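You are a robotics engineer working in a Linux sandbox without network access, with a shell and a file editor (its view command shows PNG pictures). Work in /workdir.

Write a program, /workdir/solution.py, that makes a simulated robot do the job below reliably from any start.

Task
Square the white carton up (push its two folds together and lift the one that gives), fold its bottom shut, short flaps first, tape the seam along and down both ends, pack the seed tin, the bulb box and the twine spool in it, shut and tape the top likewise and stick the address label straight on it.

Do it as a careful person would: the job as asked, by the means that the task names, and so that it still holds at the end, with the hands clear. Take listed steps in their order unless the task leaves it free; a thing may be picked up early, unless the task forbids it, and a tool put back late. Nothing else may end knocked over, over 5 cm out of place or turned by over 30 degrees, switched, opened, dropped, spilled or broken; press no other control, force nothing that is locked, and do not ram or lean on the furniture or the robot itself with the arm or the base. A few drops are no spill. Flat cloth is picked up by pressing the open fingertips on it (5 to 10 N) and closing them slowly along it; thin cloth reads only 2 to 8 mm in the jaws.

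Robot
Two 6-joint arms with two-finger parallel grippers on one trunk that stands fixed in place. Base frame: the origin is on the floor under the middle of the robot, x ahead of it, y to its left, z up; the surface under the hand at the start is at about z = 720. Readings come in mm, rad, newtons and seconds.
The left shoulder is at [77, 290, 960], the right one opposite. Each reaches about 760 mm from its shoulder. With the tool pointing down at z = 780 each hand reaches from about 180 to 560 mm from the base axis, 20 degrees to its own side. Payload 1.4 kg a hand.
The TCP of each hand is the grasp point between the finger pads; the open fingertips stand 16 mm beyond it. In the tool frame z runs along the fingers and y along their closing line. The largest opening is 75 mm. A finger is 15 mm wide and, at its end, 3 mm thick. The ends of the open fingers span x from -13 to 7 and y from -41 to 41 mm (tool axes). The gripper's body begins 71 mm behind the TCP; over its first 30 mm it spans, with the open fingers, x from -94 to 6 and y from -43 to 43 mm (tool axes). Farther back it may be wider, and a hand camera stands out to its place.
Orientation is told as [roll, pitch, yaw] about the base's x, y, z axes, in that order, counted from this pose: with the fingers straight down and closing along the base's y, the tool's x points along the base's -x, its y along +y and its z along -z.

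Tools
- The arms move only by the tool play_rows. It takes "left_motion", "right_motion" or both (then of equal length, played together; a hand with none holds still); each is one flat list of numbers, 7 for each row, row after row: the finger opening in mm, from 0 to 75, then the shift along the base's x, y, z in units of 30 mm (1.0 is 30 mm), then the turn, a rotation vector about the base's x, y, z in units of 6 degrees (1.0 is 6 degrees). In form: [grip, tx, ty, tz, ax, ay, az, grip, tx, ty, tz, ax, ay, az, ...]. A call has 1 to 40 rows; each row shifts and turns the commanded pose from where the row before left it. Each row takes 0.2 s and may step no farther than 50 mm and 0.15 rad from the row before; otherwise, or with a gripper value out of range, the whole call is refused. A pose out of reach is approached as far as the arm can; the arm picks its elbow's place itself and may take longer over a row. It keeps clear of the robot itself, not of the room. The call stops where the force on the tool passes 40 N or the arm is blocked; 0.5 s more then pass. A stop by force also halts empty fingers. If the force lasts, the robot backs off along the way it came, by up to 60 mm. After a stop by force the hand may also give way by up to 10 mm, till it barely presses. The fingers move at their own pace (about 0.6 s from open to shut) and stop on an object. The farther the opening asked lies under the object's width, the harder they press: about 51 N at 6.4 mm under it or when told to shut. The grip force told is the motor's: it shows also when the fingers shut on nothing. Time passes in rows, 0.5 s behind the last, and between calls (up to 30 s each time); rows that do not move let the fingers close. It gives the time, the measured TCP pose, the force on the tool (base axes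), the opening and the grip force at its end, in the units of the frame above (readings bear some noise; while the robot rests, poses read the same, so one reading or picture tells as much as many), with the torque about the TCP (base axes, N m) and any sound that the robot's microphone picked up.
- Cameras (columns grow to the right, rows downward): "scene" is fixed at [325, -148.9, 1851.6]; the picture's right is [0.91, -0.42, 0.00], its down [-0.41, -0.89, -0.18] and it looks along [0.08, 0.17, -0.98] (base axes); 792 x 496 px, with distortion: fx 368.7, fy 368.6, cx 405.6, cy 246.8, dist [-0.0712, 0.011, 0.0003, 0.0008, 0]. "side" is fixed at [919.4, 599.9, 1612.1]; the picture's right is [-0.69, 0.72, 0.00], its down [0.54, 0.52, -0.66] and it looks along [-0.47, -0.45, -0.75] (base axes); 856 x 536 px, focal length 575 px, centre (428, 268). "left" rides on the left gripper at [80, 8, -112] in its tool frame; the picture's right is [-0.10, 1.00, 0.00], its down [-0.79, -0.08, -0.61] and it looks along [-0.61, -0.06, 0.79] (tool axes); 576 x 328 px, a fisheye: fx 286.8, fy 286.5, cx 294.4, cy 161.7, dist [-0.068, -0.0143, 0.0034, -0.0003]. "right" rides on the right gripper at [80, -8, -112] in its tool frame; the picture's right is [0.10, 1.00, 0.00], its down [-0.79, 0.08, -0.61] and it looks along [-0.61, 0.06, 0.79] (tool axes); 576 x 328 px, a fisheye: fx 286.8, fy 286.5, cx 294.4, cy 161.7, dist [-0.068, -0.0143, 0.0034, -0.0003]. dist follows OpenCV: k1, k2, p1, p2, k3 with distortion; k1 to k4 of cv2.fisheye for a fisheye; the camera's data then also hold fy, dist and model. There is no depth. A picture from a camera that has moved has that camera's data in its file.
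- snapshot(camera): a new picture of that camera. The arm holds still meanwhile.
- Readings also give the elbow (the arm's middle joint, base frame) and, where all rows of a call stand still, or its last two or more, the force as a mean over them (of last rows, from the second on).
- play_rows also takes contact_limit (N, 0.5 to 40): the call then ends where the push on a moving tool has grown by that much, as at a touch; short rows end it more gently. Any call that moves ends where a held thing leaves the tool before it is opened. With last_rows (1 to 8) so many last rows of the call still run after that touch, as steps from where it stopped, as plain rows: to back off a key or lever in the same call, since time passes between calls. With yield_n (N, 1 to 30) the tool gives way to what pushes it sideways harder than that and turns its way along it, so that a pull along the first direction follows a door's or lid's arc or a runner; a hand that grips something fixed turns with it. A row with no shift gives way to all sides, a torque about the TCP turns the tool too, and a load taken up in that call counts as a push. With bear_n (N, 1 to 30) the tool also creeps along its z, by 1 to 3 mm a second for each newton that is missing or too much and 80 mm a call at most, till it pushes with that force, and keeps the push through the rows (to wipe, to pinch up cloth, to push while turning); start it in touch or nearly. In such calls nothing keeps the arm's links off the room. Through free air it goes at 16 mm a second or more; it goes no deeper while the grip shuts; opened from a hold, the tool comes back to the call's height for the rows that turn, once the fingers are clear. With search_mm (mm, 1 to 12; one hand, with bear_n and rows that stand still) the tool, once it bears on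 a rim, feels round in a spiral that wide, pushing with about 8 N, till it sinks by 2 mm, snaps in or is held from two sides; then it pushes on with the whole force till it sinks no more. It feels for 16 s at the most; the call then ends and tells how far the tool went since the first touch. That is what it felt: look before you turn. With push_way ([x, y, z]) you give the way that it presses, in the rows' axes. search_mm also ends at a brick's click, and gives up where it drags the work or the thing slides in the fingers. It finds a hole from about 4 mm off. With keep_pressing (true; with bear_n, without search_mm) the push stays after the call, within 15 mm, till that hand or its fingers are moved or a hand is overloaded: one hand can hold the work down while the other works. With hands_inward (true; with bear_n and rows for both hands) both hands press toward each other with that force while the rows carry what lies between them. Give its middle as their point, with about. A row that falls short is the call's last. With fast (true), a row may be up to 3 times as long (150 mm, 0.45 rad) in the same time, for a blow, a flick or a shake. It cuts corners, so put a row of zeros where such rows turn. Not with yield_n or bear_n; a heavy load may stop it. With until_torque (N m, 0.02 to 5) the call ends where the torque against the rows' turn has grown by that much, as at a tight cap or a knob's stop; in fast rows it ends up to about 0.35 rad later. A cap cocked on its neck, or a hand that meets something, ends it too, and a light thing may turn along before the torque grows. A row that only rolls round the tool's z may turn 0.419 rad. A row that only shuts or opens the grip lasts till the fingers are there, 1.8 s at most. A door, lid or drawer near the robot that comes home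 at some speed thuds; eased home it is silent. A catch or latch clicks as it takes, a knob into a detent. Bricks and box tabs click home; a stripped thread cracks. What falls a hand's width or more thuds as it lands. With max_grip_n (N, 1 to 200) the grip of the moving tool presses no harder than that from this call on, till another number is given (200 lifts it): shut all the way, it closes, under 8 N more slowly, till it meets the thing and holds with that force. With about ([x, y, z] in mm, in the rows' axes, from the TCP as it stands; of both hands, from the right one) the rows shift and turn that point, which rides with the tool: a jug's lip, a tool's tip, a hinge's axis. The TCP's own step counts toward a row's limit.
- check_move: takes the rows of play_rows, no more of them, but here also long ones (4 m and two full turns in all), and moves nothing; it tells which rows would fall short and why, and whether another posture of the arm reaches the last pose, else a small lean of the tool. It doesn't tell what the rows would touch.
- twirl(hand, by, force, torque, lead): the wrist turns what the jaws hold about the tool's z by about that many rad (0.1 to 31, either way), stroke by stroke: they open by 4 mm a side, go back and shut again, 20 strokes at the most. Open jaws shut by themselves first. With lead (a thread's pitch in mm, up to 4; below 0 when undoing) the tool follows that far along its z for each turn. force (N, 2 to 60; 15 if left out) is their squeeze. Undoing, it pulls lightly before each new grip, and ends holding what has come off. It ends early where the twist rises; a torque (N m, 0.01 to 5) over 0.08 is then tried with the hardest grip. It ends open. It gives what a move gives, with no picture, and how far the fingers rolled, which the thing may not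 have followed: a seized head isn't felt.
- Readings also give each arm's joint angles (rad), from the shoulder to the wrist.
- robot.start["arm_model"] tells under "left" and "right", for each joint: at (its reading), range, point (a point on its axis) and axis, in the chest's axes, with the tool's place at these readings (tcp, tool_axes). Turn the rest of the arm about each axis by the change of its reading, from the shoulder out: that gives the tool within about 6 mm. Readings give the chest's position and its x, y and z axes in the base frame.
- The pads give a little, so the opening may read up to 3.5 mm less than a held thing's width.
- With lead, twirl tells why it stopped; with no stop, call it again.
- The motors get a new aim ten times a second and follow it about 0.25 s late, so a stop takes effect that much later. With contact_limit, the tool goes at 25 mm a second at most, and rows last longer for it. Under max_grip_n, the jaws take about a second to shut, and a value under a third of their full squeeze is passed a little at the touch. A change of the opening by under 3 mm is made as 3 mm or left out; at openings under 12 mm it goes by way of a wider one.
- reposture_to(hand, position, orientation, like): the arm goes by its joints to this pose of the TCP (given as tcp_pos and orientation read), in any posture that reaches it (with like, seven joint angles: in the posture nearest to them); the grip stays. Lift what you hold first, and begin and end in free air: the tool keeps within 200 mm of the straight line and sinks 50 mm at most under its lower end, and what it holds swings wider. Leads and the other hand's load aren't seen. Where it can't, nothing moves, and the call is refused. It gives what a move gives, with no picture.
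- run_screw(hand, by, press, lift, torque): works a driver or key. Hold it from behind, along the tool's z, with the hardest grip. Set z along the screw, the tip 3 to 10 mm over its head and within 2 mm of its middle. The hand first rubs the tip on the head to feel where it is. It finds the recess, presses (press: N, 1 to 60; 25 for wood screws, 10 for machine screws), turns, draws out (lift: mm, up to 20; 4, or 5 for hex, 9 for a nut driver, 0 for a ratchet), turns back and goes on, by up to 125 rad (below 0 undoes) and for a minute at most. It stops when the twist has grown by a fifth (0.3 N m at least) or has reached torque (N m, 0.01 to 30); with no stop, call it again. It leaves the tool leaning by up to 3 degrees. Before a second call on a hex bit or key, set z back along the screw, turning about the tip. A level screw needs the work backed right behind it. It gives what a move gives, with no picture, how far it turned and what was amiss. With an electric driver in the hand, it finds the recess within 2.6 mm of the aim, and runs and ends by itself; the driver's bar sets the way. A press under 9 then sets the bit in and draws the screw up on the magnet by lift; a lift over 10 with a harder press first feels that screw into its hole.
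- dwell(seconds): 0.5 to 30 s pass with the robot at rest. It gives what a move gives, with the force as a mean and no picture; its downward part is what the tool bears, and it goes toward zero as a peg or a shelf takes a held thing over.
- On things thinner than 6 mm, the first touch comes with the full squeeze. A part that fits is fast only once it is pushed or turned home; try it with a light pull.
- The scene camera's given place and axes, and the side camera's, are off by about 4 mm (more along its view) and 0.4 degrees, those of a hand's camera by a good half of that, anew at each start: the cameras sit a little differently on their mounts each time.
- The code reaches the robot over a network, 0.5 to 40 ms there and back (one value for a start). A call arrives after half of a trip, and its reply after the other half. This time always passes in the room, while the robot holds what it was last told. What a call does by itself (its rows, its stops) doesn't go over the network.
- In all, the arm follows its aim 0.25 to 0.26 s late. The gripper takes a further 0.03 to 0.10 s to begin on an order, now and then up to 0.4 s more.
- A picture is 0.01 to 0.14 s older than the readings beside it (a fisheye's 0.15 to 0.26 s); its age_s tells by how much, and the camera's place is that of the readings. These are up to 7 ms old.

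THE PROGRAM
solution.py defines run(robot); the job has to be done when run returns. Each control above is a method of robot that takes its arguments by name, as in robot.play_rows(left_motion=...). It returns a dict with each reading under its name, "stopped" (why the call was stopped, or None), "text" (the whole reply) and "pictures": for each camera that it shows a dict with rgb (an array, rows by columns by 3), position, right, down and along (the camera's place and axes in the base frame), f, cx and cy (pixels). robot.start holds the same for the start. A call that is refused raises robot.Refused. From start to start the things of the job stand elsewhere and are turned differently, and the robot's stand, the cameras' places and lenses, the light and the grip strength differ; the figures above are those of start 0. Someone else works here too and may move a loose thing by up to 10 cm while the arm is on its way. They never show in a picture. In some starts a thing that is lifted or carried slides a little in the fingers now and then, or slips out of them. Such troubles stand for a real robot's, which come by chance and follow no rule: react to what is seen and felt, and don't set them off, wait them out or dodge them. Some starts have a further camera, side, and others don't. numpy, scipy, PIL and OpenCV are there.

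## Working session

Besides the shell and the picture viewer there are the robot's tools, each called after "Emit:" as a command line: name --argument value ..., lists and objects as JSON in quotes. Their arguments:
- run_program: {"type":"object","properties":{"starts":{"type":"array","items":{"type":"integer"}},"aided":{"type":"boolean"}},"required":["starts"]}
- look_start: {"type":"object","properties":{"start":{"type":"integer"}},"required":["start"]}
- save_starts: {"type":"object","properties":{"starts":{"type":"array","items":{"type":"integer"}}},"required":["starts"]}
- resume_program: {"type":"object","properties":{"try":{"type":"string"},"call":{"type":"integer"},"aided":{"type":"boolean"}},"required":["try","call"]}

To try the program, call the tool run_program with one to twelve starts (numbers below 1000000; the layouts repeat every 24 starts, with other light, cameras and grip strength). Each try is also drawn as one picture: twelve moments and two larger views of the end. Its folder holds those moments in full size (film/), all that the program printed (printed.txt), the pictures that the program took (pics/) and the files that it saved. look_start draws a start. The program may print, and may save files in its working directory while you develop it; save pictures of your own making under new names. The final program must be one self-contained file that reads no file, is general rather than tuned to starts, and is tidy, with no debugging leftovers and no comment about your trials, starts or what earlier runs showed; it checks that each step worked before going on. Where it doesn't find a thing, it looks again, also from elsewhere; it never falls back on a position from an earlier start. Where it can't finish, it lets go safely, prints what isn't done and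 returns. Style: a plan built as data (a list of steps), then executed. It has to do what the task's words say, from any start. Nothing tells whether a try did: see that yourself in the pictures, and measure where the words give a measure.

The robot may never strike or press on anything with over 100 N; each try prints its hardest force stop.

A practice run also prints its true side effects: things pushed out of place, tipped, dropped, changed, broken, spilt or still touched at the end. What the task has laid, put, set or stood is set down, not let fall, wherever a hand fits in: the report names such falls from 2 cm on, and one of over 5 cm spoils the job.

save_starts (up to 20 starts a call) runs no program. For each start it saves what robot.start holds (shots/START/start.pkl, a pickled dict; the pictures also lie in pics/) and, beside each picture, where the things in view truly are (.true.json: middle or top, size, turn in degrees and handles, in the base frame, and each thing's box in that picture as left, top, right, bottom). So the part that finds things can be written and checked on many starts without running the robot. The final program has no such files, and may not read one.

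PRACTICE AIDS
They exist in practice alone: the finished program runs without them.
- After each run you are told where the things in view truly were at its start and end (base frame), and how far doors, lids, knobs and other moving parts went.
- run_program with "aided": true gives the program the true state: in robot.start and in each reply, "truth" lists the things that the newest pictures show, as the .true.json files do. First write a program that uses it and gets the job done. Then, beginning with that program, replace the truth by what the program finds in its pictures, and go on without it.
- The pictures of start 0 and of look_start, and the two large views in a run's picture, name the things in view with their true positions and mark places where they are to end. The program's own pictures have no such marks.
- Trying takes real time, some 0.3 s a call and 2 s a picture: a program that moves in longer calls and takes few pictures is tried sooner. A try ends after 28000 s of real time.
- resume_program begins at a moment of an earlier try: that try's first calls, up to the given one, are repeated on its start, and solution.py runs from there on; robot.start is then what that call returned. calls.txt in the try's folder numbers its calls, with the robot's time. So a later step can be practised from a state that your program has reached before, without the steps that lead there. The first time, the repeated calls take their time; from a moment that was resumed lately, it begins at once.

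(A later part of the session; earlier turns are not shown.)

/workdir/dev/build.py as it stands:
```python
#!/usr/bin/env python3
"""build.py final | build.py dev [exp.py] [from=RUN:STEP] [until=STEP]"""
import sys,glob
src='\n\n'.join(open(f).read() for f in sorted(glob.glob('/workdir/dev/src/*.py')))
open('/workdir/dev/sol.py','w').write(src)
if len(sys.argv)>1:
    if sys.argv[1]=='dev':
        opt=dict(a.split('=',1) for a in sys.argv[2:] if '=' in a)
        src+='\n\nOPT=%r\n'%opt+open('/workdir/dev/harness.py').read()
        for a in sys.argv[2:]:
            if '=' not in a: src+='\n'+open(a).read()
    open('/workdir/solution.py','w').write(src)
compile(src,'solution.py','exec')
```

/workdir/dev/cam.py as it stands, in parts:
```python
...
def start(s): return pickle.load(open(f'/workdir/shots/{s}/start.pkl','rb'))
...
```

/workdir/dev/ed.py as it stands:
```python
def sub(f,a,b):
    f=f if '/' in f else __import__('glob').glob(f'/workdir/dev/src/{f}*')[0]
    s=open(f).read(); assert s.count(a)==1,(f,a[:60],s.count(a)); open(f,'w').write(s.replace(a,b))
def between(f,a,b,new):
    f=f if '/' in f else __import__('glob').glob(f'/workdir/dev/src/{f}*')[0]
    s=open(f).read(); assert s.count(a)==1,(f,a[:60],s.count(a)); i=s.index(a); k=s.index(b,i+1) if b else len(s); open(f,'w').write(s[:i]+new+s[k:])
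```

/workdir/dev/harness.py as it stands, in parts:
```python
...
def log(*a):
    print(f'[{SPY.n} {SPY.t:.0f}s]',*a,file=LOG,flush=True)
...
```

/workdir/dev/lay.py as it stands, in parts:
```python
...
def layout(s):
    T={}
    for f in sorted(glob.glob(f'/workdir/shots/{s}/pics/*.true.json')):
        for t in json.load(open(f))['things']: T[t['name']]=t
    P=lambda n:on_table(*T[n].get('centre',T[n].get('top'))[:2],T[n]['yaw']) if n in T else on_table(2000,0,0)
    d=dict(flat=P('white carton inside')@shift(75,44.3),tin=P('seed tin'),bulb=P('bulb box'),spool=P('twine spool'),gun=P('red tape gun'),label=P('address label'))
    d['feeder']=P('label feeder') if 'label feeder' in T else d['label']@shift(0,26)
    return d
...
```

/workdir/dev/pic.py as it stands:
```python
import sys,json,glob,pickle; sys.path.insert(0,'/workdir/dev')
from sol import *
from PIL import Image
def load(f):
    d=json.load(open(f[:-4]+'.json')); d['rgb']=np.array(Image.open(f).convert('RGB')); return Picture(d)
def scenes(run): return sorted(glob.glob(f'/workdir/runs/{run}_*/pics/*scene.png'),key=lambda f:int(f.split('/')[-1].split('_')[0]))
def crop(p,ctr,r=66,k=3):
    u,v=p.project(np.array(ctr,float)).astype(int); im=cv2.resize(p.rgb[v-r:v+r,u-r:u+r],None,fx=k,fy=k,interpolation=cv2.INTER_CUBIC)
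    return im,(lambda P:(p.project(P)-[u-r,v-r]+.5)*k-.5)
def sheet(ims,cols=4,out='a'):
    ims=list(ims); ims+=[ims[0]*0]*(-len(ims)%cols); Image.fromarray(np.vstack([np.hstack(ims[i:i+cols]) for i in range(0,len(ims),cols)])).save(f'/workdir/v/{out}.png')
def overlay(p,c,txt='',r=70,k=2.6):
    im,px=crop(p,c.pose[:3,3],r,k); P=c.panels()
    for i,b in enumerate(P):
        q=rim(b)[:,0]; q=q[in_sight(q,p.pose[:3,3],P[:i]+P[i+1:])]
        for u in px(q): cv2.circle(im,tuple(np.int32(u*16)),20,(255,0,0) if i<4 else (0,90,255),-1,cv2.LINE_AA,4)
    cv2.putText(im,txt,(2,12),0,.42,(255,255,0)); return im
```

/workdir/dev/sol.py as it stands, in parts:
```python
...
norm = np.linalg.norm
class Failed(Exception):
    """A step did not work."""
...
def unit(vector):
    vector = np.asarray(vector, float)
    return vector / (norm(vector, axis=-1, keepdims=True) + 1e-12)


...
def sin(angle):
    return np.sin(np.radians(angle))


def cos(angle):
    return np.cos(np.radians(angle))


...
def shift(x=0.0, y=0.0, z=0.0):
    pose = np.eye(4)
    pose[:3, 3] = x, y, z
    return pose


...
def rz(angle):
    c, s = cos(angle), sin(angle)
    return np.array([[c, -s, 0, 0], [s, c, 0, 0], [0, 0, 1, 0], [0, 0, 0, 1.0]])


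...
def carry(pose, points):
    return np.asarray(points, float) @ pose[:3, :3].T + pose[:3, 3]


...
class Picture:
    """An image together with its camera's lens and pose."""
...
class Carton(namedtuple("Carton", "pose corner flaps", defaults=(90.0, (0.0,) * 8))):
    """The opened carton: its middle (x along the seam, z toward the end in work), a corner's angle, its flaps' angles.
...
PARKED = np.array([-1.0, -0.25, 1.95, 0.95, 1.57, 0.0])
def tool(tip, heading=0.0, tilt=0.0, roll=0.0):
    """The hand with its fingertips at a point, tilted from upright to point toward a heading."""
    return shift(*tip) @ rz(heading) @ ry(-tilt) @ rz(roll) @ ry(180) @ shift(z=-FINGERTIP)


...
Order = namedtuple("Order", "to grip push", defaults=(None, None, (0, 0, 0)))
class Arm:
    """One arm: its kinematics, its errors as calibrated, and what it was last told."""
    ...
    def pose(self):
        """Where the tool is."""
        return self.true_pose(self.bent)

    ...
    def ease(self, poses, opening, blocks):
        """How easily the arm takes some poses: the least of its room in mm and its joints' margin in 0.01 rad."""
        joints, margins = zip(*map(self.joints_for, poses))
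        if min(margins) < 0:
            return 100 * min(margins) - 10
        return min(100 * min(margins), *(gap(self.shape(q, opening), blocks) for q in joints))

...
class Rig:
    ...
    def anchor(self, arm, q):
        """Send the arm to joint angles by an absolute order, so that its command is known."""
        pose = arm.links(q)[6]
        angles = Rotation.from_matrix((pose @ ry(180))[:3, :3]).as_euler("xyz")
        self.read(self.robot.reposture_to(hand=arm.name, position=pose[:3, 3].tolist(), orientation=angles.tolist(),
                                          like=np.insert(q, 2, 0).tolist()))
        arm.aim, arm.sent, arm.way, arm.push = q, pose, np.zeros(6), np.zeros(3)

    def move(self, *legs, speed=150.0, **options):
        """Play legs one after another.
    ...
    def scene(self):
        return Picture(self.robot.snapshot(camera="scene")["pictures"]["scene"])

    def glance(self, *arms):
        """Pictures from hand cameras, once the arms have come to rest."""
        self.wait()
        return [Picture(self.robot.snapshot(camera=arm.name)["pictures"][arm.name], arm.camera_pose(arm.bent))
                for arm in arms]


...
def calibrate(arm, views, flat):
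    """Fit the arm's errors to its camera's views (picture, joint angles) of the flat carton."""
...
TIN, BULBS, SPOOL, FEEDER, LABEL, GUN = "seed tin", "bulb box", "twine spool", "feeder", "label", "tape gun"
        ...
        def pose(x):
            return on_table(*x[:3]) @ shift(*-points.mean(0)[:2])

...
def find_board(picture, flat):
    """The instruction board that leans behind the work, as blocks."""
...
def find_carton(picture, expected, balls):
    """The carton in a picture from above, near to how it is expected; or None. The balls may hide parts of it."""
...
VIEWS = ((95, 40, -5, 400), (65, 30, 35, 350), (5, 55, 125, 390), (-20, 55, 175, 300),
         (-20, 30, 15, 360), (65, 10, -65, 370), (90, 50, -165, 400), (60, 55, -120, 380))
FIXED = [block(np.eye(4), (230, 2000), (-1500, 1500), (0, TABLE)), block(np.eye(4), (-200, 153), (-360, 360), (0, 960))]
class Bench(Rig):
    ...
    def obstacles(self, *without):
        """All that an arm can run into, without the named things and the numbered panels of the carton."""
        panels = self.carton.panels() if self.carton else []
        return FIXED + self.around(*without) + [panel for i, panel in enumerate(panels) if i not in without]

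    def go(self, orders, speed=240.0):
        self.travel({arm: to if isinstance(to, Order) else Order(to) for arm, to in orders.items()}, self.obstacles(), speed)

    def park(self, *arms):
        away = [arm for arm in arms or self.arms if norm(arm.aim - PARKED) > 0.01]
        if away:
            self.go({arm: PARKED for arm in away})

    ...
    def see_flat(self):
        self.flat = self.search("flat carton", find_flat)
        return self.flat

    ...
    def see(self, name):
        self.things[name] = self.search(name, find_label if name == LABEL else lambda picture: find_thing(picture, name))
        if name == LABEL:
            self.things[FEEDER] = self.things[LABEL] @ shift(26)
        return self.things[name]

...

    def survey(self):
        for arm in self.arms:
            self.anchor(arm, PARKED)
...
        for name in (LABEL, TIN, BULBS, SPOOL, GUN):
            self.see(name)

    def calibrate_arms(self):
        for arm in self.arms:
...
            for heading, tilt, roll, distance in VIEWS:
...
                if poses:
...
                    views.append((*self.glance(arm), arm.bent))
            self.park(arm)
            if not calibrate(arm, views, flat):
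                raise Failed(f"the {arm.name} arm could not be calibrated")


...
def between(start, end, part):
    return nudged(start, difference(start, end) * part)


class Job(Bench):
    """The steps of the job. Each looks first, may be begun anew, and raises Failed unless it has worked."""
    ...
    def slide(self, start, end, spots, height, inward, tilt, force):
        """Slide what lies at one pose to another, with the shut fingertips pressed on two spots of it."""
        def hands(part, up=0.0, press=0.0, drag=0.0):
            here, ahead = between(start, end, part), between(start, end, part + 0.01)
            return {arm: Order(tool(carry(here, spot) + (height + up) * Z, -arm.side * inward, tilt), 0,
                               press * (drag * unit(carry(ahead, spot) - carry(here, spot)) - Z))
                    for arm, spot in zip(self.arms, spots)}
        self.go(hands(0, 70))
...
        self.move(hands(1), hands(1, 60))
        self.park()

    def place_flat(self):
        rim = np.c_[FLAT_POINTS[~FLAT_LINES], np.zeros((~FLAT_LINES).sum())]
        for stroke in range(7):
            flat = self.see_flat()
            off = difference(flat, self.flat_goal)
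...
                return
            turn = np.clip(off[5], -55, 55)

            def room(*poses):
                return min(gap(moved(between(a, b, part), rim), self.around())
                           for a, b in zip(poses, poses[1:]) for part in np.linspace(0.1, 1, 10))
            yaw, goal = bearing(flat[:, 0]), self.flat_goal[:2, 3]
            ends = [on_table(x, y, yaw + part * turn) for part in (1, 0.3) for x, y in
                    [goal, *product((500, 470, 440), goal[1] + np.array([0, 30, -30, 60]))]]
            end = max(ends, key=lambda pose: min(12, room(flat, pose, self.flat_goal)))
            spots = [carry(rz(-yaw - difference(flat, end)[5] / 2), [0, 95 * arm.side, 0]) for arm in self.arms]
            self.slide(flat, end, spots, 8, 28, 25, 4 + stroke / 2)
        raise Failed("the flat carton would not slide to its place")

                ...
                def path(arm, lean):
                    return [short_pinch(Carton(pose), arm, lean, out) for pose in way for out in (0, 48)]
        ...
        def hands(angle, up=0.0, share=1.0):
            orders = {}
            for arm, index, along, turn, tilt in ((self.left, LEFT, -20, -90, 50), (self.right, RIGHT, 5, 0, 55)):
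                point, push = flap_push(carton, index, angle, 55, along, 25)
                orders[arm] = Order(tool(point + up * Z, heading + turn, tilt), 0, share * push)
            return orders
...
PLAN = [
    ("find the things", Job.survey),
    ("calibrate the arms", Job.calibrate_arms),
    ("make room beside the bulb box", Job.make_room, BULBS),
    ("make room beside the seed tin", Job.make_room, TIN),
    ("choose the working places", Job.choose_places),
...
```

```bash
cd /workdir; python3 - <<'E'
import sys; sys.path.insert(0,'dev')
from ed import *
between('50','    def calibrate_arms',None,'''    def survey(self):
        for arm in self.arms:
            self.anchor(arm, PARKED)
        self.board = find_board(self.scene(), self.see_flat())
        for name in (LABEL, TIN, BULBS, SPOOL, GUN):
            self.see(name)

    def calibrate_arms(self):
        for arm in self.arms:
            flat, views = self.see_flat(), []
            for heading, tilt, roll, distance in VIEWS:
                hand = tool((0, 0, 0), -arm.side * heading, tilt, -arm.side * roll)
                eye = flat[:3, 3] + 10 * Z - hand[:3, :3] @ unit([-0.42, 0, 0.9]) * distance
                poses = [shift(*(eye - (hand @ arm.mount)[:3, 3] + x * X)) @ hand for x in (0, 40, -30, 80)]
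                poses = [pose for pose in poses if arm.ease([pose], 75, self.obstacles()) > 10]
                if poses:
                    self.go({arm: Order(poses[0], 75)})
                    views.append((*self.glance(arm), arm.bent))
            self.park(arm)
            if not calibrate(arm, views, flat):
                raise Failed(f"the {arm.name} arm could not be calibrated")
''')
sub('55','''    ("calibrate the arms", Job.calibrate_arms),
    ("find the things", Job.survey),
''','''    ("find the things", Job.survey),
    ("calibrate the arms", Job.calibrate_arms),
''')
sub('55','''        self.move(hands(0, 15), {**hands(0, 0, force), "speed": 25})
        self.move(*(hands(part, 0, force, 0.35) for part in (0.01, 0.25, 0.5, 0.75, 1)), speed=40)
''','''        self.move(hands(0, 15), {**hands(0, -2), "speed": 25}, {**hands(0, 0, force), "rows": 3})
        beyond = 1 + 6 / norm(carry(end, spots) - carry(start, spots), axis=1).max()
        self.move(*(hands(part, 0, force, 0.35) for part in np.linspace(0.01, beyond, 5)), speed=40)
''')
sub('55','if norm(off[:2]) < 9 and abs(off[5]) < 4:','if norm(off[:2]) < 12 + 2 * stroke and abs(off[5]) < 4 + stroke / 2:')
E
python3 dev/build.py dev film=lower_into watch=seed_tin,bulb_box,twine_spool; python3 - <<'E'
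import sys; sys.path.insert(0,'/workdir/dev')
from sol import *
from lay import layout
import pickle
for s in range(24):
    flat=layout(s)['flat']; B=FIXED+find_board(Picture(pickle.load(open(f'/workdir/shots/{s}/start.pkl','rb'))['pictures']['scene']),flat); n=[]
    for arm in (Arm('left',1),Arm('right',-1)):
        k=0
        for heading, tilt, roll, distance in VIEWS:
            hand = tool((0, 0, 0), -arm.side * heading, tilt, -arm.side * roll)
            eye = flat[:3, 3] + 10 * Z - hand[:3, :3] @ unit([-0.42, 0, 0.9]) * distance
            k+=any(arm.ease([shift(*(eye - (hand @ arm.mount)[:3, 3] + x * X)) @ hand],75,B)>10 for x in (0, 40, -30, 80))
        n.append(k)
    print(n,end='')
E
```

```text
[8, 8][8, 8][8, 8][8, 8][8, 8][8, 8][7, 7][8, 8][8, 8][8, 8][8, 8][8, 8][8, 8][7, 7][8, 7][8, 8][7, 7][8, 8][8, 8][8, 8][8, 8][7, 6][8, 8][8, 8]
```

Emit:
run_program --starts '[0,9,13,22]' --aided true

```text
start 0: the program ran to its end; ended at 371 s after 184 calls; force stops 0; side effects: gc carton left bottom is still touched; gc carton right bottom is still touched; picture: runs/078_start0/film.png
truly, at the start (base frame, mm): white carton middle [476.0, 57.0, 722.0], turned -87.0 degrees; seed tin middle [485.0, -249.0, 734.0], turned 23.0 degrees; white carton inside top [432.0, 54.0, 798.0], turned -87.0 degrees; bulb box middle [499.0, -374.0, 740.0], turned 75.0 degrees; twine spool middle [468.0, 494.0, 740.0], turned 86.0 degrees; address label middle [682.0, -255.0, 795.0], turned -96.0 degrees; white carton back bottom flap middle [395.0, -98.0, 731.0], turned to 0.0 degrees (shut 90.0, open 0.0); white carton back wall middle [484.0, -93.0, 731.0], turned to 178.0 degrees (shut 90.0, open 0.0); white carton left bottom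 flap middle [390.0, 82.0, 728.0], turned to 0.0 degrees (shut 90.0, open 0.0); white carton front bottom flap middle [388.0, 52.0, 722.0], turned to 0.0 degrees (shut 90.0, open 0.0); white carton back top flap middle [572.0, -89.0, 731.0], turned to 0.0 degrees (shut 90.0, open 0.0); white carton left wall middle [475.0, 87.0, 728.0], turned to 2.0 degrees (shut 90.0, open 0.0); white carton left top flap middle [560.0, 91.0, 728.0], turned to 0.0 degrees (shut 90.0, open 0.0); white carton front top flap middle [565.0, 61.0, 722.0], turned to 0.0 degrees (shut 90.0, open 0.0); label feeder middle [708.0, -258.0, 757.0], turned -96.0 degrees; red tape gun middle [597.0, 334.0, 749.0], turned 7.0 degrees
truly, at the end (base frame, mm): white carton middle [410.0, 54.0, 846.0], turned -124.0 degrees; seed tin middle [393.0, -330.0, 734.0], turned -90.0 degrees; white carton inside top [474.0, 11.0, 891.0], turned -124.0 degrees; bulb box middle [499.0, -374.0, 740.0], turned 75.0 degrees; twine spool middle [468.0, 494.0, 740.0], turned 86.0 degrees; address label middle [682.0, -255.0, 795.0], turned -96.0 degrees; white carton left bottom flap middle [511.0, 69.0, 881.0], turned to 108.4 degrees (shut 90.0, open 0.0); white carton right bottom flap middle [435.0, -48.0, 899.0], turned to 81.6 degrees (shut 90.0, open 0.0); white carton front bottom flap middle [409.0, 54.0, 935.0], turned to -1.4 degrees (shut 90.0, open 0.0); white carton right wall middle [414.0, -79.0, 846.0], turned to 88.7 degrees (shut 90.0, open 0.0); white carton left wall middle [532.0, 99.0, 846.0], turned to 88.7 degrees (shut 90.0, open 0.0); white carton back bottom flap middle [537.0, -35.0, 935.0], turned to -1.5 degrees (shut 90.0, open 0.0); white carton back wall middle [536.0, -34.0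, 846.0], turned to 91.3 degrees (shut 90.0, open 0.0); white carton front top flap middle [410.0, 53.0, 758.0], turned to 1.2 degrees (shut 90.0, open 0.0); white carton left top flap middle [532.0, 99.0, 762.0], turned to 0.0 degrees (shut 90.0, open 0.0); white carton back top flap middle [536.0, -34.0, 758.0], turned to 0.1 degrees (shut 90.0, open 0.0)
truly, parts that move: white carton back bottom flap turns from 90 (shut) to 0 (open) degrees: 0 at the start, -2.1 to 1.2 on the way, -1.5 at the end; white carton back wall turns from 90 (shut) to 0 (open) degrees: 178 at the start, 45 to 178 on the way, 91.3 at the end; white carton left bottom flap turns from 90 (shut) to 0 (open) degrees: 0 at the start, -1.1 to 108.4 on the way, 108.4 at the end; white carton front bottom flap turns from 90 (shut) to 0 (open) degrees: 0 at the start, -1.5 to 0.3 on the way, -1.4 at the end; white carton back top flap turns from 90 (shut) to 0 (open) degrees: 0 at the start, 0 to 1.4 on the way, 0.1 at the end; white carton left wall turns from 90 (shut) to 0 (open) degrees: 2 at the start, 2 to 135 on the way, 88.7 at the end; white carton left top flap turns from 90 (shut) to 0 (open) degrees: 0 at the start, 0 to 0 on the way, 0 at the end; white carton front top flap turns from 90 (shut) to 0 (open) degrees: 0 at the start, -0.1 to 13.4 on the way, 1.2 at the end
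EXC 10 a flap is not in the fingers

start 9: the program ran to its end; ended at 268 s after 146 calls; force stops 0; side effects: gc carton back bottom is still touched; gc carton right bottom is still touched; picture: runs/078_start9/film.png
truly, at the start (base frame, mm): white carton middle [463.0, 48.0, 722.0], turned -80.0 degrees; seed tin middle [467.0, -377.0, 734.0], turned -94.0 degrees; white carton inside top [419.0, 40.0, 798.0], turned -80.0 degrees; bulb box middle [556.0, -482.0, 740.0], turned -179.0 degrees; twine spool middle [499.0, 547.0, 740.0], turned 79.0 degrees; address label middle [635.0, -251.0, 795.0], turned -99.0 degrees; red tape gun middle [598.0, 292.0, 749.0], turned 7.0 degrees
truly, at the end (base frame, mm): white carton middle [612.0, 125.0, 728.0], turned -109.0 degrees; seed tin middle [467.0, -377.0, 734.0], turned -94.0 degrees; white carton inside top [565.0, 138.0, 802.0], turned -109.0 degrees; bulb box middle [487.0, -500.0, 740.0], turned -180.0 degrees; twine spool middle [499.0, 547.0, 740.0], turned 79.0 degrees; address label middle [635.0, -251.0, 795.0], turned -99.0 degrees; white carton right bottom flap middle [486.0, 30.0, 793.0], turned to -6.6 degrees (shut 90.0, open 0.0); white carton left bottom flap middle [556.0, 235.0, 802.0], turned to 1.5 degrees (shut 90.0, open 0.0); white carton back bottom flap middle [518.0, 117.0, 848.0], turned to 38.6 degrees (shut 90.0, open 0.0); white carton front bottom flap middle [528.0, 153.0, 725.0], turned to 2.6 degrees (shut 90.0, open 0.0); white carton right wall middle [568.0, 6.0, 798.0], turned to 76.9 degrees (shut 90.0, open 0.0); white carton back wall middle [593.0, 90.0, 876.0], turned to 103.0 degrees (shut 90.0, open 0.0); white carton left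 wall middle [636.0, 208.0, 806.0], turned to 76.9 degrees (shut 90.0, open 0.0); white carton right top flap middle [648.0, -21.0, 802.0], turned to -0.0 degrees (shut 90.0, open 0.0); red tape gun middle [413.0, 469.0, 749.0], turned -74.0 degrees; white carton back top flap middle [677.0, 62.0, 880.0], turned to 0.0 degrees (shut 90.0, open 0.0)
truly, parts that move: white carton left wall turns from 90 (shut) to 0 (open) degrees: 2 at the start, 2 to 135 on the way, 76.9 at the end; white carton left top flap turns from 90 (shut) to 0 (open) degrees: 0 at the start, 0 to 0 on the way, 0 at the end; white carton front top flap turns from 90 (shut) to 0 (open) degrees: 0 at the start, 0 to 0 on the way, 0 at the end; white carton left bottom flap turns from 90 (shut) to 0 (open) degrees: 0 at the start, 0 to 1.5 on the way, 1.5 at the end; white carton front bottom flap turns from 90 (shut) to 0 (open) degrees: 0 at the start, -0.1 to 4.9 on the way, 2.6 at the end; white carton back wall turns from 90 (shut) to 0 (open) degrees: 178 at the start, 45 to 178 on the way, 103 at the end; white carton back top flap turns from 90 (shut) to 0 (open) degrees: 0 at the start, 0 to 0 on the way, 0 at the end; white carton back bottom flap turns from 90 (shut) to 0 (open) degrees: 0 at the start, 0 to 38.6 on the way, 38.6 at the end
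EXC 8 a flap is not in the fingers

start 13: the program ran to its end; ended at 206 s after 116 calls; force stops 0; side effects: none; picture: runs/078_start13/film.png
truly, at the start (base frame, mm): white carton middle [403.0, 0.0, 722.0], turned -92.0 degrees; seed tin middle [359.0, -512.0, 734.0], turned -133.0 degrees; white carton inside top [358.0, 2.0, 798.0], turned -92.0 degrees; bulb box middle [345.0, -626.0, 740.0], turned 168.0 degrees; twine spool middle [380.0, 401.0, 740.0], turned 134.0 degrees; address label middle [553.0, -380.0, 795.0], turned -79.0 degrees; red tape gun middle [442.0, 209.0, 749.0], turned 9.0 degrees; white carton left wall middle [404.0, 31.0, 728.0], turned to 2.0 degrees (shut 90.0, open 0.0); white carton left bottom flap middle [319.0, 33.0, 728.0], turned to 0.0 degrees (shut 90.0, open 0.0)
truly, at the end (base frame, mm): white carton middle [535.0, 118.0, 722.0], turned -93.0 degrees; seed tin middle [359.0, -512.0, 734.0], turned -133.0 degrees; white carton inside top [491.0, 120.0, 798.0], turned -93.0 degrees; bulb box middle [345.0, -626.0, 740.0], turned 168.0 degrees; twine spool middle [380.0, 401.0, 740.0], turned 134.0 degrees; address label middle [553.0, -380.0, 795.0], turned -79.0 degrees; white carton front bottom flap middle [447.0, 122.0, 722.0], turned to 0.1 degrees (shut 90.0, open 0.0); white carton right bottom flap middle [442.0, -58.0, 724.0], turned to 0.1 degrees (shut 90.0, open 0.0); white carton left bottom flap middle [452.0, 152.0, 728.0], turned to 0.3 degrees (shut 90.0, open 0.0); white carton back bottom flap middle [440.0, -28.0, 731.0], turned to 0.0 degrees (shut 90.0, open 0.0); white carton right wall middle [527.0, -62.0, 724.0], turned to 2.0 degrees (shut 90.0, open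 0.0); white carton left wall middle [537.0, 148.0, 728.0], turned to 2.0 degrees (shut 90.0, open 0.0); white carton back wall middle [529.0, -32.0, 731.0], turned to 178.0 degrees (shut 90.0, open 0.0); white carton front top flap middle [624.0, 114.0, 723.0], turned to 1.3 degrees (shut 90.0, open 0.0); white carton left top flap middle [622.0, 144.0, 729.0], turned to -1.1 degrees (shut 90.0, open 0.0); white carton back top flap middle [617.0, -36.0, 731.0], turned to 0.4 degrees (shut 90.0, open 0.0)
truly, parts that move: white carton left wall turns from 90 (shut) to 0 (open) degrees: 2 at the start, 2 to 2 on the way, 2 at the end; white carton left bottom flap turns from 90 (shut) to 0 (open) degrees: 0 at the start, 0 to 1.1 on the way, 0.3 at the end; white carton left top flap turns from 90 (shut) to 0 (open) degrees: 0 at the start, -1.1 to 0 on the way, -1.1 at the end; white carton front top flap turns from 90 (shut) to 0 (open) degrees: 0 at the start, 0 to 1.3 on the way, 1.3 at the end; white carton front bottom flap turns from 90 (shut) to 0 (open) degrees: 0 at the start, -0.6 to 0.1 on the way, 0.1 at the end; white carton back wall turns from 90 (shut) to 0 (open) degrees: 178 at the start, 178 to 178 on the way, 178 at the end; white carton back top flap turns from 90 (shut) to 0 (open) degrees: 0 at the start, 0 to 0.4 on the way, 0.4 at the end; white carton back bottom flap turns from 90 (shut) to 0 (open) degrees: 0 at the start, 0 to 0 on the way, 0 at the end
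EXC 8 a flap is not in the fingers

start 22: the program ran to its end; ended at 213 s after 123 calls; force stops 0; side effects: none; picture: runs/078_start22/film.png
truly, at the start (base frame, mm): white carton middle [510.0, 6.0, 722.0], turned -120.0 degrees; seed tin middle [417.0, -321.0, 734.0], turned -76.0 degrees; white carton inside top [472.0, 28.0, 798.0], turned -120.0 degrees; bulb box middle [399.0, -470.0, 740.0], turned -121.0 degrees; twine spool middle [445.0, 415.0, 740.0], turned 30.0 degrees; address label middle [599.0, -338.0, 795.0], turned -64.0 degrees; white carton right bottom flap middle [347.0, -108.0, 724.0], turned to -0.0 degrees (shut 90.0, open 0.0); white carton right wall middle [421.0, -150.0, 724.0], turned to 2.0 degrees (shut 90.0, open 0.0); white carton back bottom flap middle [359.0, -80.0, 731.0], turned to 0.0 degrees (shut 90.0, open 0.0); white carton back wall middle [436.0, -124.0, 731.0], turned to 178.0 degrees (shut 90.0, open 0.0); white carton right top flap middle [495.0, -192.0, 724.0], turned to -0.0 degrees (shut 90.0, open 0.0); white carton back top flap middle [513.0, -168.0, 731.0], turned to 0.0 degrees (shut 90.0, open 0.0); white carton front bottom flap middle [433.0, 50.0, 722.0], turned to 0.0 degrees (shut 90.0, open 0.0); label feeder middle [622.0, -327.0, 757.0], turned -64.0 degrees; red tape gun middle [593.0, 272.0, 749.0], turned -9.0 degrees; white carton left bottom flap middle [452.0, 75.0, 728.0], turned to 0.0 degrees (shut 90.0, open 0.0)
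truly, at the end (base frame, mm): white carton middle [670.0, 127.0, 722.0], turned -124.0 degrees; seed tin middle [417.0, -321.0, 734.0], turned -76.0 degrees; white carton inside top [633.0, 152.0, 798.0], turned -124.0 degrees; bulb box middle [399.0, -470.0, 740.0], turned -121.0 degrees; twine spool middle [445.0, 415.0, 740.0], turned 30.0 degrees; address label middle [599.0, -338.0, 795.0], turned -64.0 degrees; white carton right bottom flap middle [512.0, 45.0, 779.0], turned to -1.2 degrees (shut 90.0, open 0.0); white carton back bottom flap middle [542.0, 95.0, 837.0], turned to 2.2 degrees (shut 90.0, open 0.0); white carton right wall middle [583.0, -2.0, 779.0], turned to 49.1 degrees (shut 90.0, open 0.0); white carton front bottom flap middle [597.0, 177.0, 722.0], turned to 0.8 degrees (shut 90.0, open 0.0); white carton left bottom flap middle [632.0, 221.0, 781.0], turned to 1.1 degrees (shut 90.0, open 0.0); white carton back wall middle [615.0, 45.0, 839.0], turned to 130.9 degrees (shut 90.0, open 0.0); white carton right top flap middle [653.0, -50.0, 779.0], turned to -0.0 degrees (shut 90.0, open 0.0); white carton back top flap middle [689.0, -5.0, 839.0], turned to 0.0 degrees (shut 90.0, open 0.0); white carton left wall middle [703.0, 174.0, 782.0], turned to 49.1 degrees (shut 90.0, open 0.0); red tape gun middle [546.0, 479.0, 749.0], turned -44.0 degrees
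truly, parts that move: white carton right bottom flap turns from 90 (shut) to 0 (open) degrees: -0 at the start, -2.7 to 0.4 on the way, -1.2 at the end; white carton right wall turns from 90 (shut) to 0 (open) degrees: 2 at the start, 2 to 135 on the way, 49.1 at the end; white carton back bottom flap turns from 90 (shut) to 0 (open) degrees: 0 at the start, 0 to 15.1 on the way, 2.2 at the end; white carton back wall turns from 90 (shut) to 0 (open) degrees: 178 at the start, 45 to 178 on the way, 130.9 at the end; white carton right top flap turns from 90 (shut) to 0 (open) degrees: -0 at the start, -0 to -0 on the way, -0 at the end; white carton back top flap turns from 90 (shut) to 0 (open) degrees: 0 at the start, 0 to 0 on the way, 0 at the end; white carton front bottom flap turns from 90 (shut) to 0 (open) degrees: 0 at the start, -0.1 to 4.6 on the way, 0.8 at the end; white carton left bottom flap turns from 90 (shut) to 0 (open) degrees: 0 at the start, 0 to 1.4 on the way, 1.1 at the end
EXC 8 a flap is not in the fingers
```

```bash
cd /workdir; for s in 0 9 13 22; do echo "-- $s"; sed -n '/step 7/,$p' runs/078_start$s/log.txt | grep -v EXC | dev/sq; grep -E 'square_up' runs/078_start$s/trace.txt | sed -n '2,9p' | cut -d' ' -f1,4- | dev/sq; done; sed -n '/stand_up\|grip_short/,$p' runs/078_start9/trace.txt | dev/sq
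```

```text
-- 0
[115 177s] == step 7 square the carton up
[134 221s] carton [533 80] 88.0 c 83 [2 6 2 0] [50, 50] | inside [490 105 799] y-92.0
[135 224s] == step 8 stand it bottom up
[136 224s] carton [533 80] 88.0 c 83 [2 6 2 0] [51, 51] | inside [490 105 799] y-92.0
[150 271s] carton [480 13] 90.9 c 87 [2 0 -1 4] [55, 55] | inside [479 18 891] y-89.0
[151 276s] == step 9 crease the short bottom flaps
[152 276s] carton [479 13] 90.9 c 86 [2 0 -1 4] [56, 56] | inside [479 18 891] y-89.0
[160 303s] carton [488 14] 46.2 c 87 [3 -5 -1 17] [45, 45] | inside [485 19 891] y-134.0
[172 343s] carton [484 12] 47.8 c 85 [19 -5 21 18] [49, 49] | inside [488 24 891] y-131.0
[173 348s] == step 10 fold the short bottom flaps
[174 348s] carton [484 12] 47.4 c 85 [19 -5 22 18] [49, 49] | inside [488 24 891] y-131.0
118 13 l [390 99 722] lag[4 -1 5] w0 r [476 -164 733] lag[2 -4 -5] w70
120 15 l [394 98 725] lag[0 0 2] w0
122 15 l [396 95 728] lag[-2 3 -1] w0
124 15 l [393 97 727] lag[1 1 0] w0
125 16 l [409 97 726] lag[2 0 1] w0
126 17 l [405 94 721] lag[6 3 3] w0 r [473 -164 718] lag[5 -2 3] w70
127 18 l [404 94 719] lag[7 4 5] w0 r [473 -150 721] lag[5 -1 -1] w71
128 20 r [474 -145 755] lag[5 -1 9] w71
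-- 9
[119 195s] == step 7 square the carton up
[138 238s] carton [545 112] 84.7 c 78 [2 -1 1 0] [56, 56] | inside [503 130 799] y-96.0
[139 242s] == step 8 stand it bottom up
[140 242s] carton [545 112] 84.7 c 78 [2 0 1 0] [56, 56] | inside [503 130 799] y-96.0
122 13 l [402 135 724] lag[4 -3 4] w0 r [468 -140 730] lag[1 0 -2] w70
124 15 l [408 130 728] lag[-2 2 0] w0
126 15 l [404 133 726] lag[2 -2 2] w0
128 15 l [406 132 727] lag[0 -1 0] w0
129 16 l [420 130 726] lag[3 0 2] w0
130 17 l [418 130 722] lag[5 -1 2] w0 r [466 -139 719] lag[3 1 2] w70
131 18 l [416 130 721] lag[7 0 3] w0 r [464 -121 720] lag[7 -3 1] w70
132 20 r [468 -116 757] lag[4 -3 8] w70
-- 13
[89 140s] == step 7 square the carton up
[108 184s] carton [534 -50] 88.4 c 84 [2 -8 7 71] [25, 16] | inside [491 108 798] y-93.0
[109 187s] == step 8 stand it bottom up
[110 187s] carton [534 -50] 88.4 c 84 [2 -8 7 71] [29, 29] | inside [491 108 798] y-93.0
92 13 l [396 102 730] lag[-4 3 -2] w0 r [479 -160 730] lag[-4 -1 -2] w70
94 15 l [390 108 725] lag[2 -3 2] w0
96 15 l [391 107 727] lag[2 -2 1] w0
98 15 l [393 105 728] lag[-1 0 0] w0
99 16 l [411 102 731] lag[-2 2 -4] w0
100 17 l [408 101 727] lag[1 3 -3] w0 r [472 -161 717] lag[4 2 4] w70
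101 18 l [406 100 726] lag[3 4 -2] w0 r [476 -146 722] lag[0 1 -1] w70
102 20 r [477 -143 750] lag[0 3 14] w70
-- 22
[94 143s] == step 7 square the carton up
[115 188s] carton [541 86] 85.7 c 80 [0 -8 2 0] [49, 49] | inside [497 105 799] y-94.0
[116 191s] == step 8 stand it bottom up
[117 191s] carton [541 86] 85.7 c 80 [0 -8 2 0] [50, 50] | inside [497 105 799] y-94.0
97 13 l [400 104 724] lag[-1 0 4] w0 r [473 -162 730] lag[0 -3 -2] w70
99 15 l [402 102 729] lag[-3 2 -1] w0
101 15 l [400 107 727] lag[0 -2 1] w0
103 15 l [399 107 727] lag[1 -3 1] w0
105 15 l [399 107 727] lag[1 -3 1] w0
106 16 l [414 103 728] lag[2 0 0] w0
107 17 l [410 103 721] lag[6 0 3] w0 r [470 -161 719] lag[3 -1 2] w70
108 18 l [410 102 721] lag[7 1 3] w0 r [476 -148 723] lag[-2 -1 -2] w71
142 260s grip_short_flaps 1 l [417 232 809] lag[0 -4 3] w40 r [416 26 849] lag[-18 -11 -37] w40
143 261s grip_short_flaps 2 l [457 226 786] lag[2 3 2] w40 r [457 38 830] lag[-18 -22 -42] w40
144 268s grip_short_flaps 3 l [458 227 785] lag[1 1 4] w0 r [456 29 824] lag[-17 -13 -36] w6
```

```bash
cd /workdir; ls -la --time-style=full-iso runs/078_start0/ | awk '{print $7,$9}' | tr '\n' ' ' | cut -c1-300; ls runs/078_start0/pics | grep scene.png | tail -8 | tr '\n' ' '; cat > dev/t1.py <<'E'
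import sys; sys.path.insert(0,'/workdir/dev')
from pic import *
def tall(x,y,h,f=(0,0,0,0),c=88): return Carton(shift(x,y,846)@rz(h),c,tuple(f)+(0,)*4)
fs=sorted(glob.glob('runs/078_start0/pics/*scene.png'))[-5:-2]; ims=[]
for f,g in zip(fs,(tall(465,10,90),tall(485,20,44),tall(485,20,44,(22,0,22,0)))):
    p=load(f); c=find_carton(p,g,np.array([[0,0,0,1.]])); print(c.pose[:2,3],c.flaps[:4],p.pose[:3,3]); ims+=[crop(p,c.pose[:3,3],60,4)[0],overlay(p,c,'',60,4)]
sheet(ims[::2]+ims[1::2],3)
E
python3 dev/t1.py
```

```text
  18:23:53.496728235 . 18:17:47.996714876 .. 18:23:36.591581581 calls.pkl 00:00:00.000000000 calls.txt 18:23:53.456728233 film 00:00:00.000000000 film.png 18:23:35.069827362 log.txt 18:23:36.465658199 pics 18:23:35.069827362 printed.txt 18:17:48.004588629 solution.py 18:17:48.728664586 state0.pkl 18
158_scene.png 160_scene.png 177_scene.png 179_scene.png 188_scene.png 202_scene.png 204_scene.png 214_scene.png [480.   12.3] (1.0, 0.0, 0.0, 4.0) [ 325.  -148.9 1851.6]
[487.8  14.8] (3.0, -4.0, -1.0, 16.0) [ 325.  -148.9 1851.6]
[483.4  13.5] (19.0, -4.0, 22.0, 3.0) [ 325.  -148.9 1851.6]
```

View /workdir/v/a.png

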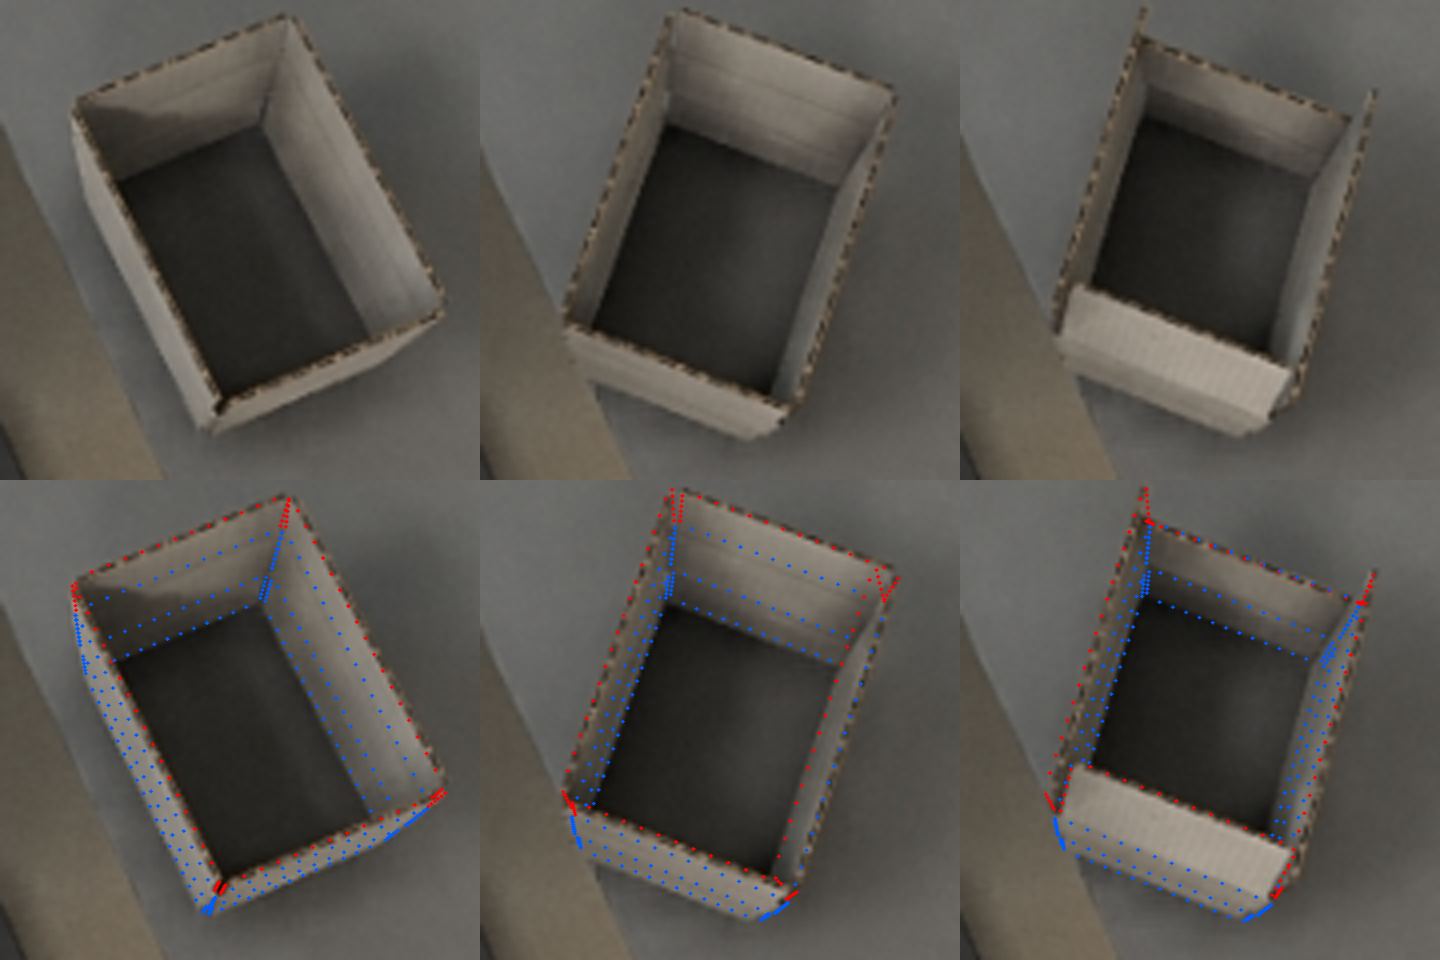

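```bash
cd /workdir; cat > dev/t2.py <<'E'
import sys; sys.path.insert(0,'/workdir/dev')
from pic import *
fs=sorted(glob.glob('runs/078_start0/pics/*scene.png'))[-3:-2]+[scenes('062')[-1],scenes('074')[-1]]; ims=[]
for f in fs:
    p=load(f); L=np.log(p.rgb.astype(np.float32)+25); brown=L[...,0]-L[...,2]; red=L[...,0]
    u, v = np.meshgrid(np.arange(-7, 8), np.arange(-7, 8)); A=[];B=[]
    for angle in range(0,180,15):
        along, across = (u * cos(angle) + v * sin(angle)) , (v * cos(angle) - u * sin(angle))
        bell=np.exp(-((along/3)**2+(across/1.1)**2)/2); bell/=bell.sum(); ridge=-bell*((across/1.1)**2-np.average((across/1.1)**2,weights=bell))
        gx,gy=cv2.Scharr(red,-1,1,0)/32,cv2.Scharr(red,-1,0,1)/32
        A.append(cv2.filter2D(brown,-1,ridge)); B.append(cv2.filter2D(abs(gx*cos(angle)+gy*sin(angle)),-1,ridge))
    A=np.clip(A,0,9);B=np.clip(B,0,9); ims.append(crop(p,[490,15,850],60,2.8)[0])
    for M in (A.max(0),B.max(0),np.sqrt(A*B).max(0)):
        p.rgb=np.uint8(np.clip(M/.08,0,1)*255)[...,None].repeat(3,2); ims.append(crop(p,[490,15,850],60,2.8)[0])
sheet(ims,4)
E
python3 dev/t2.py
```

```text
(no output)
```

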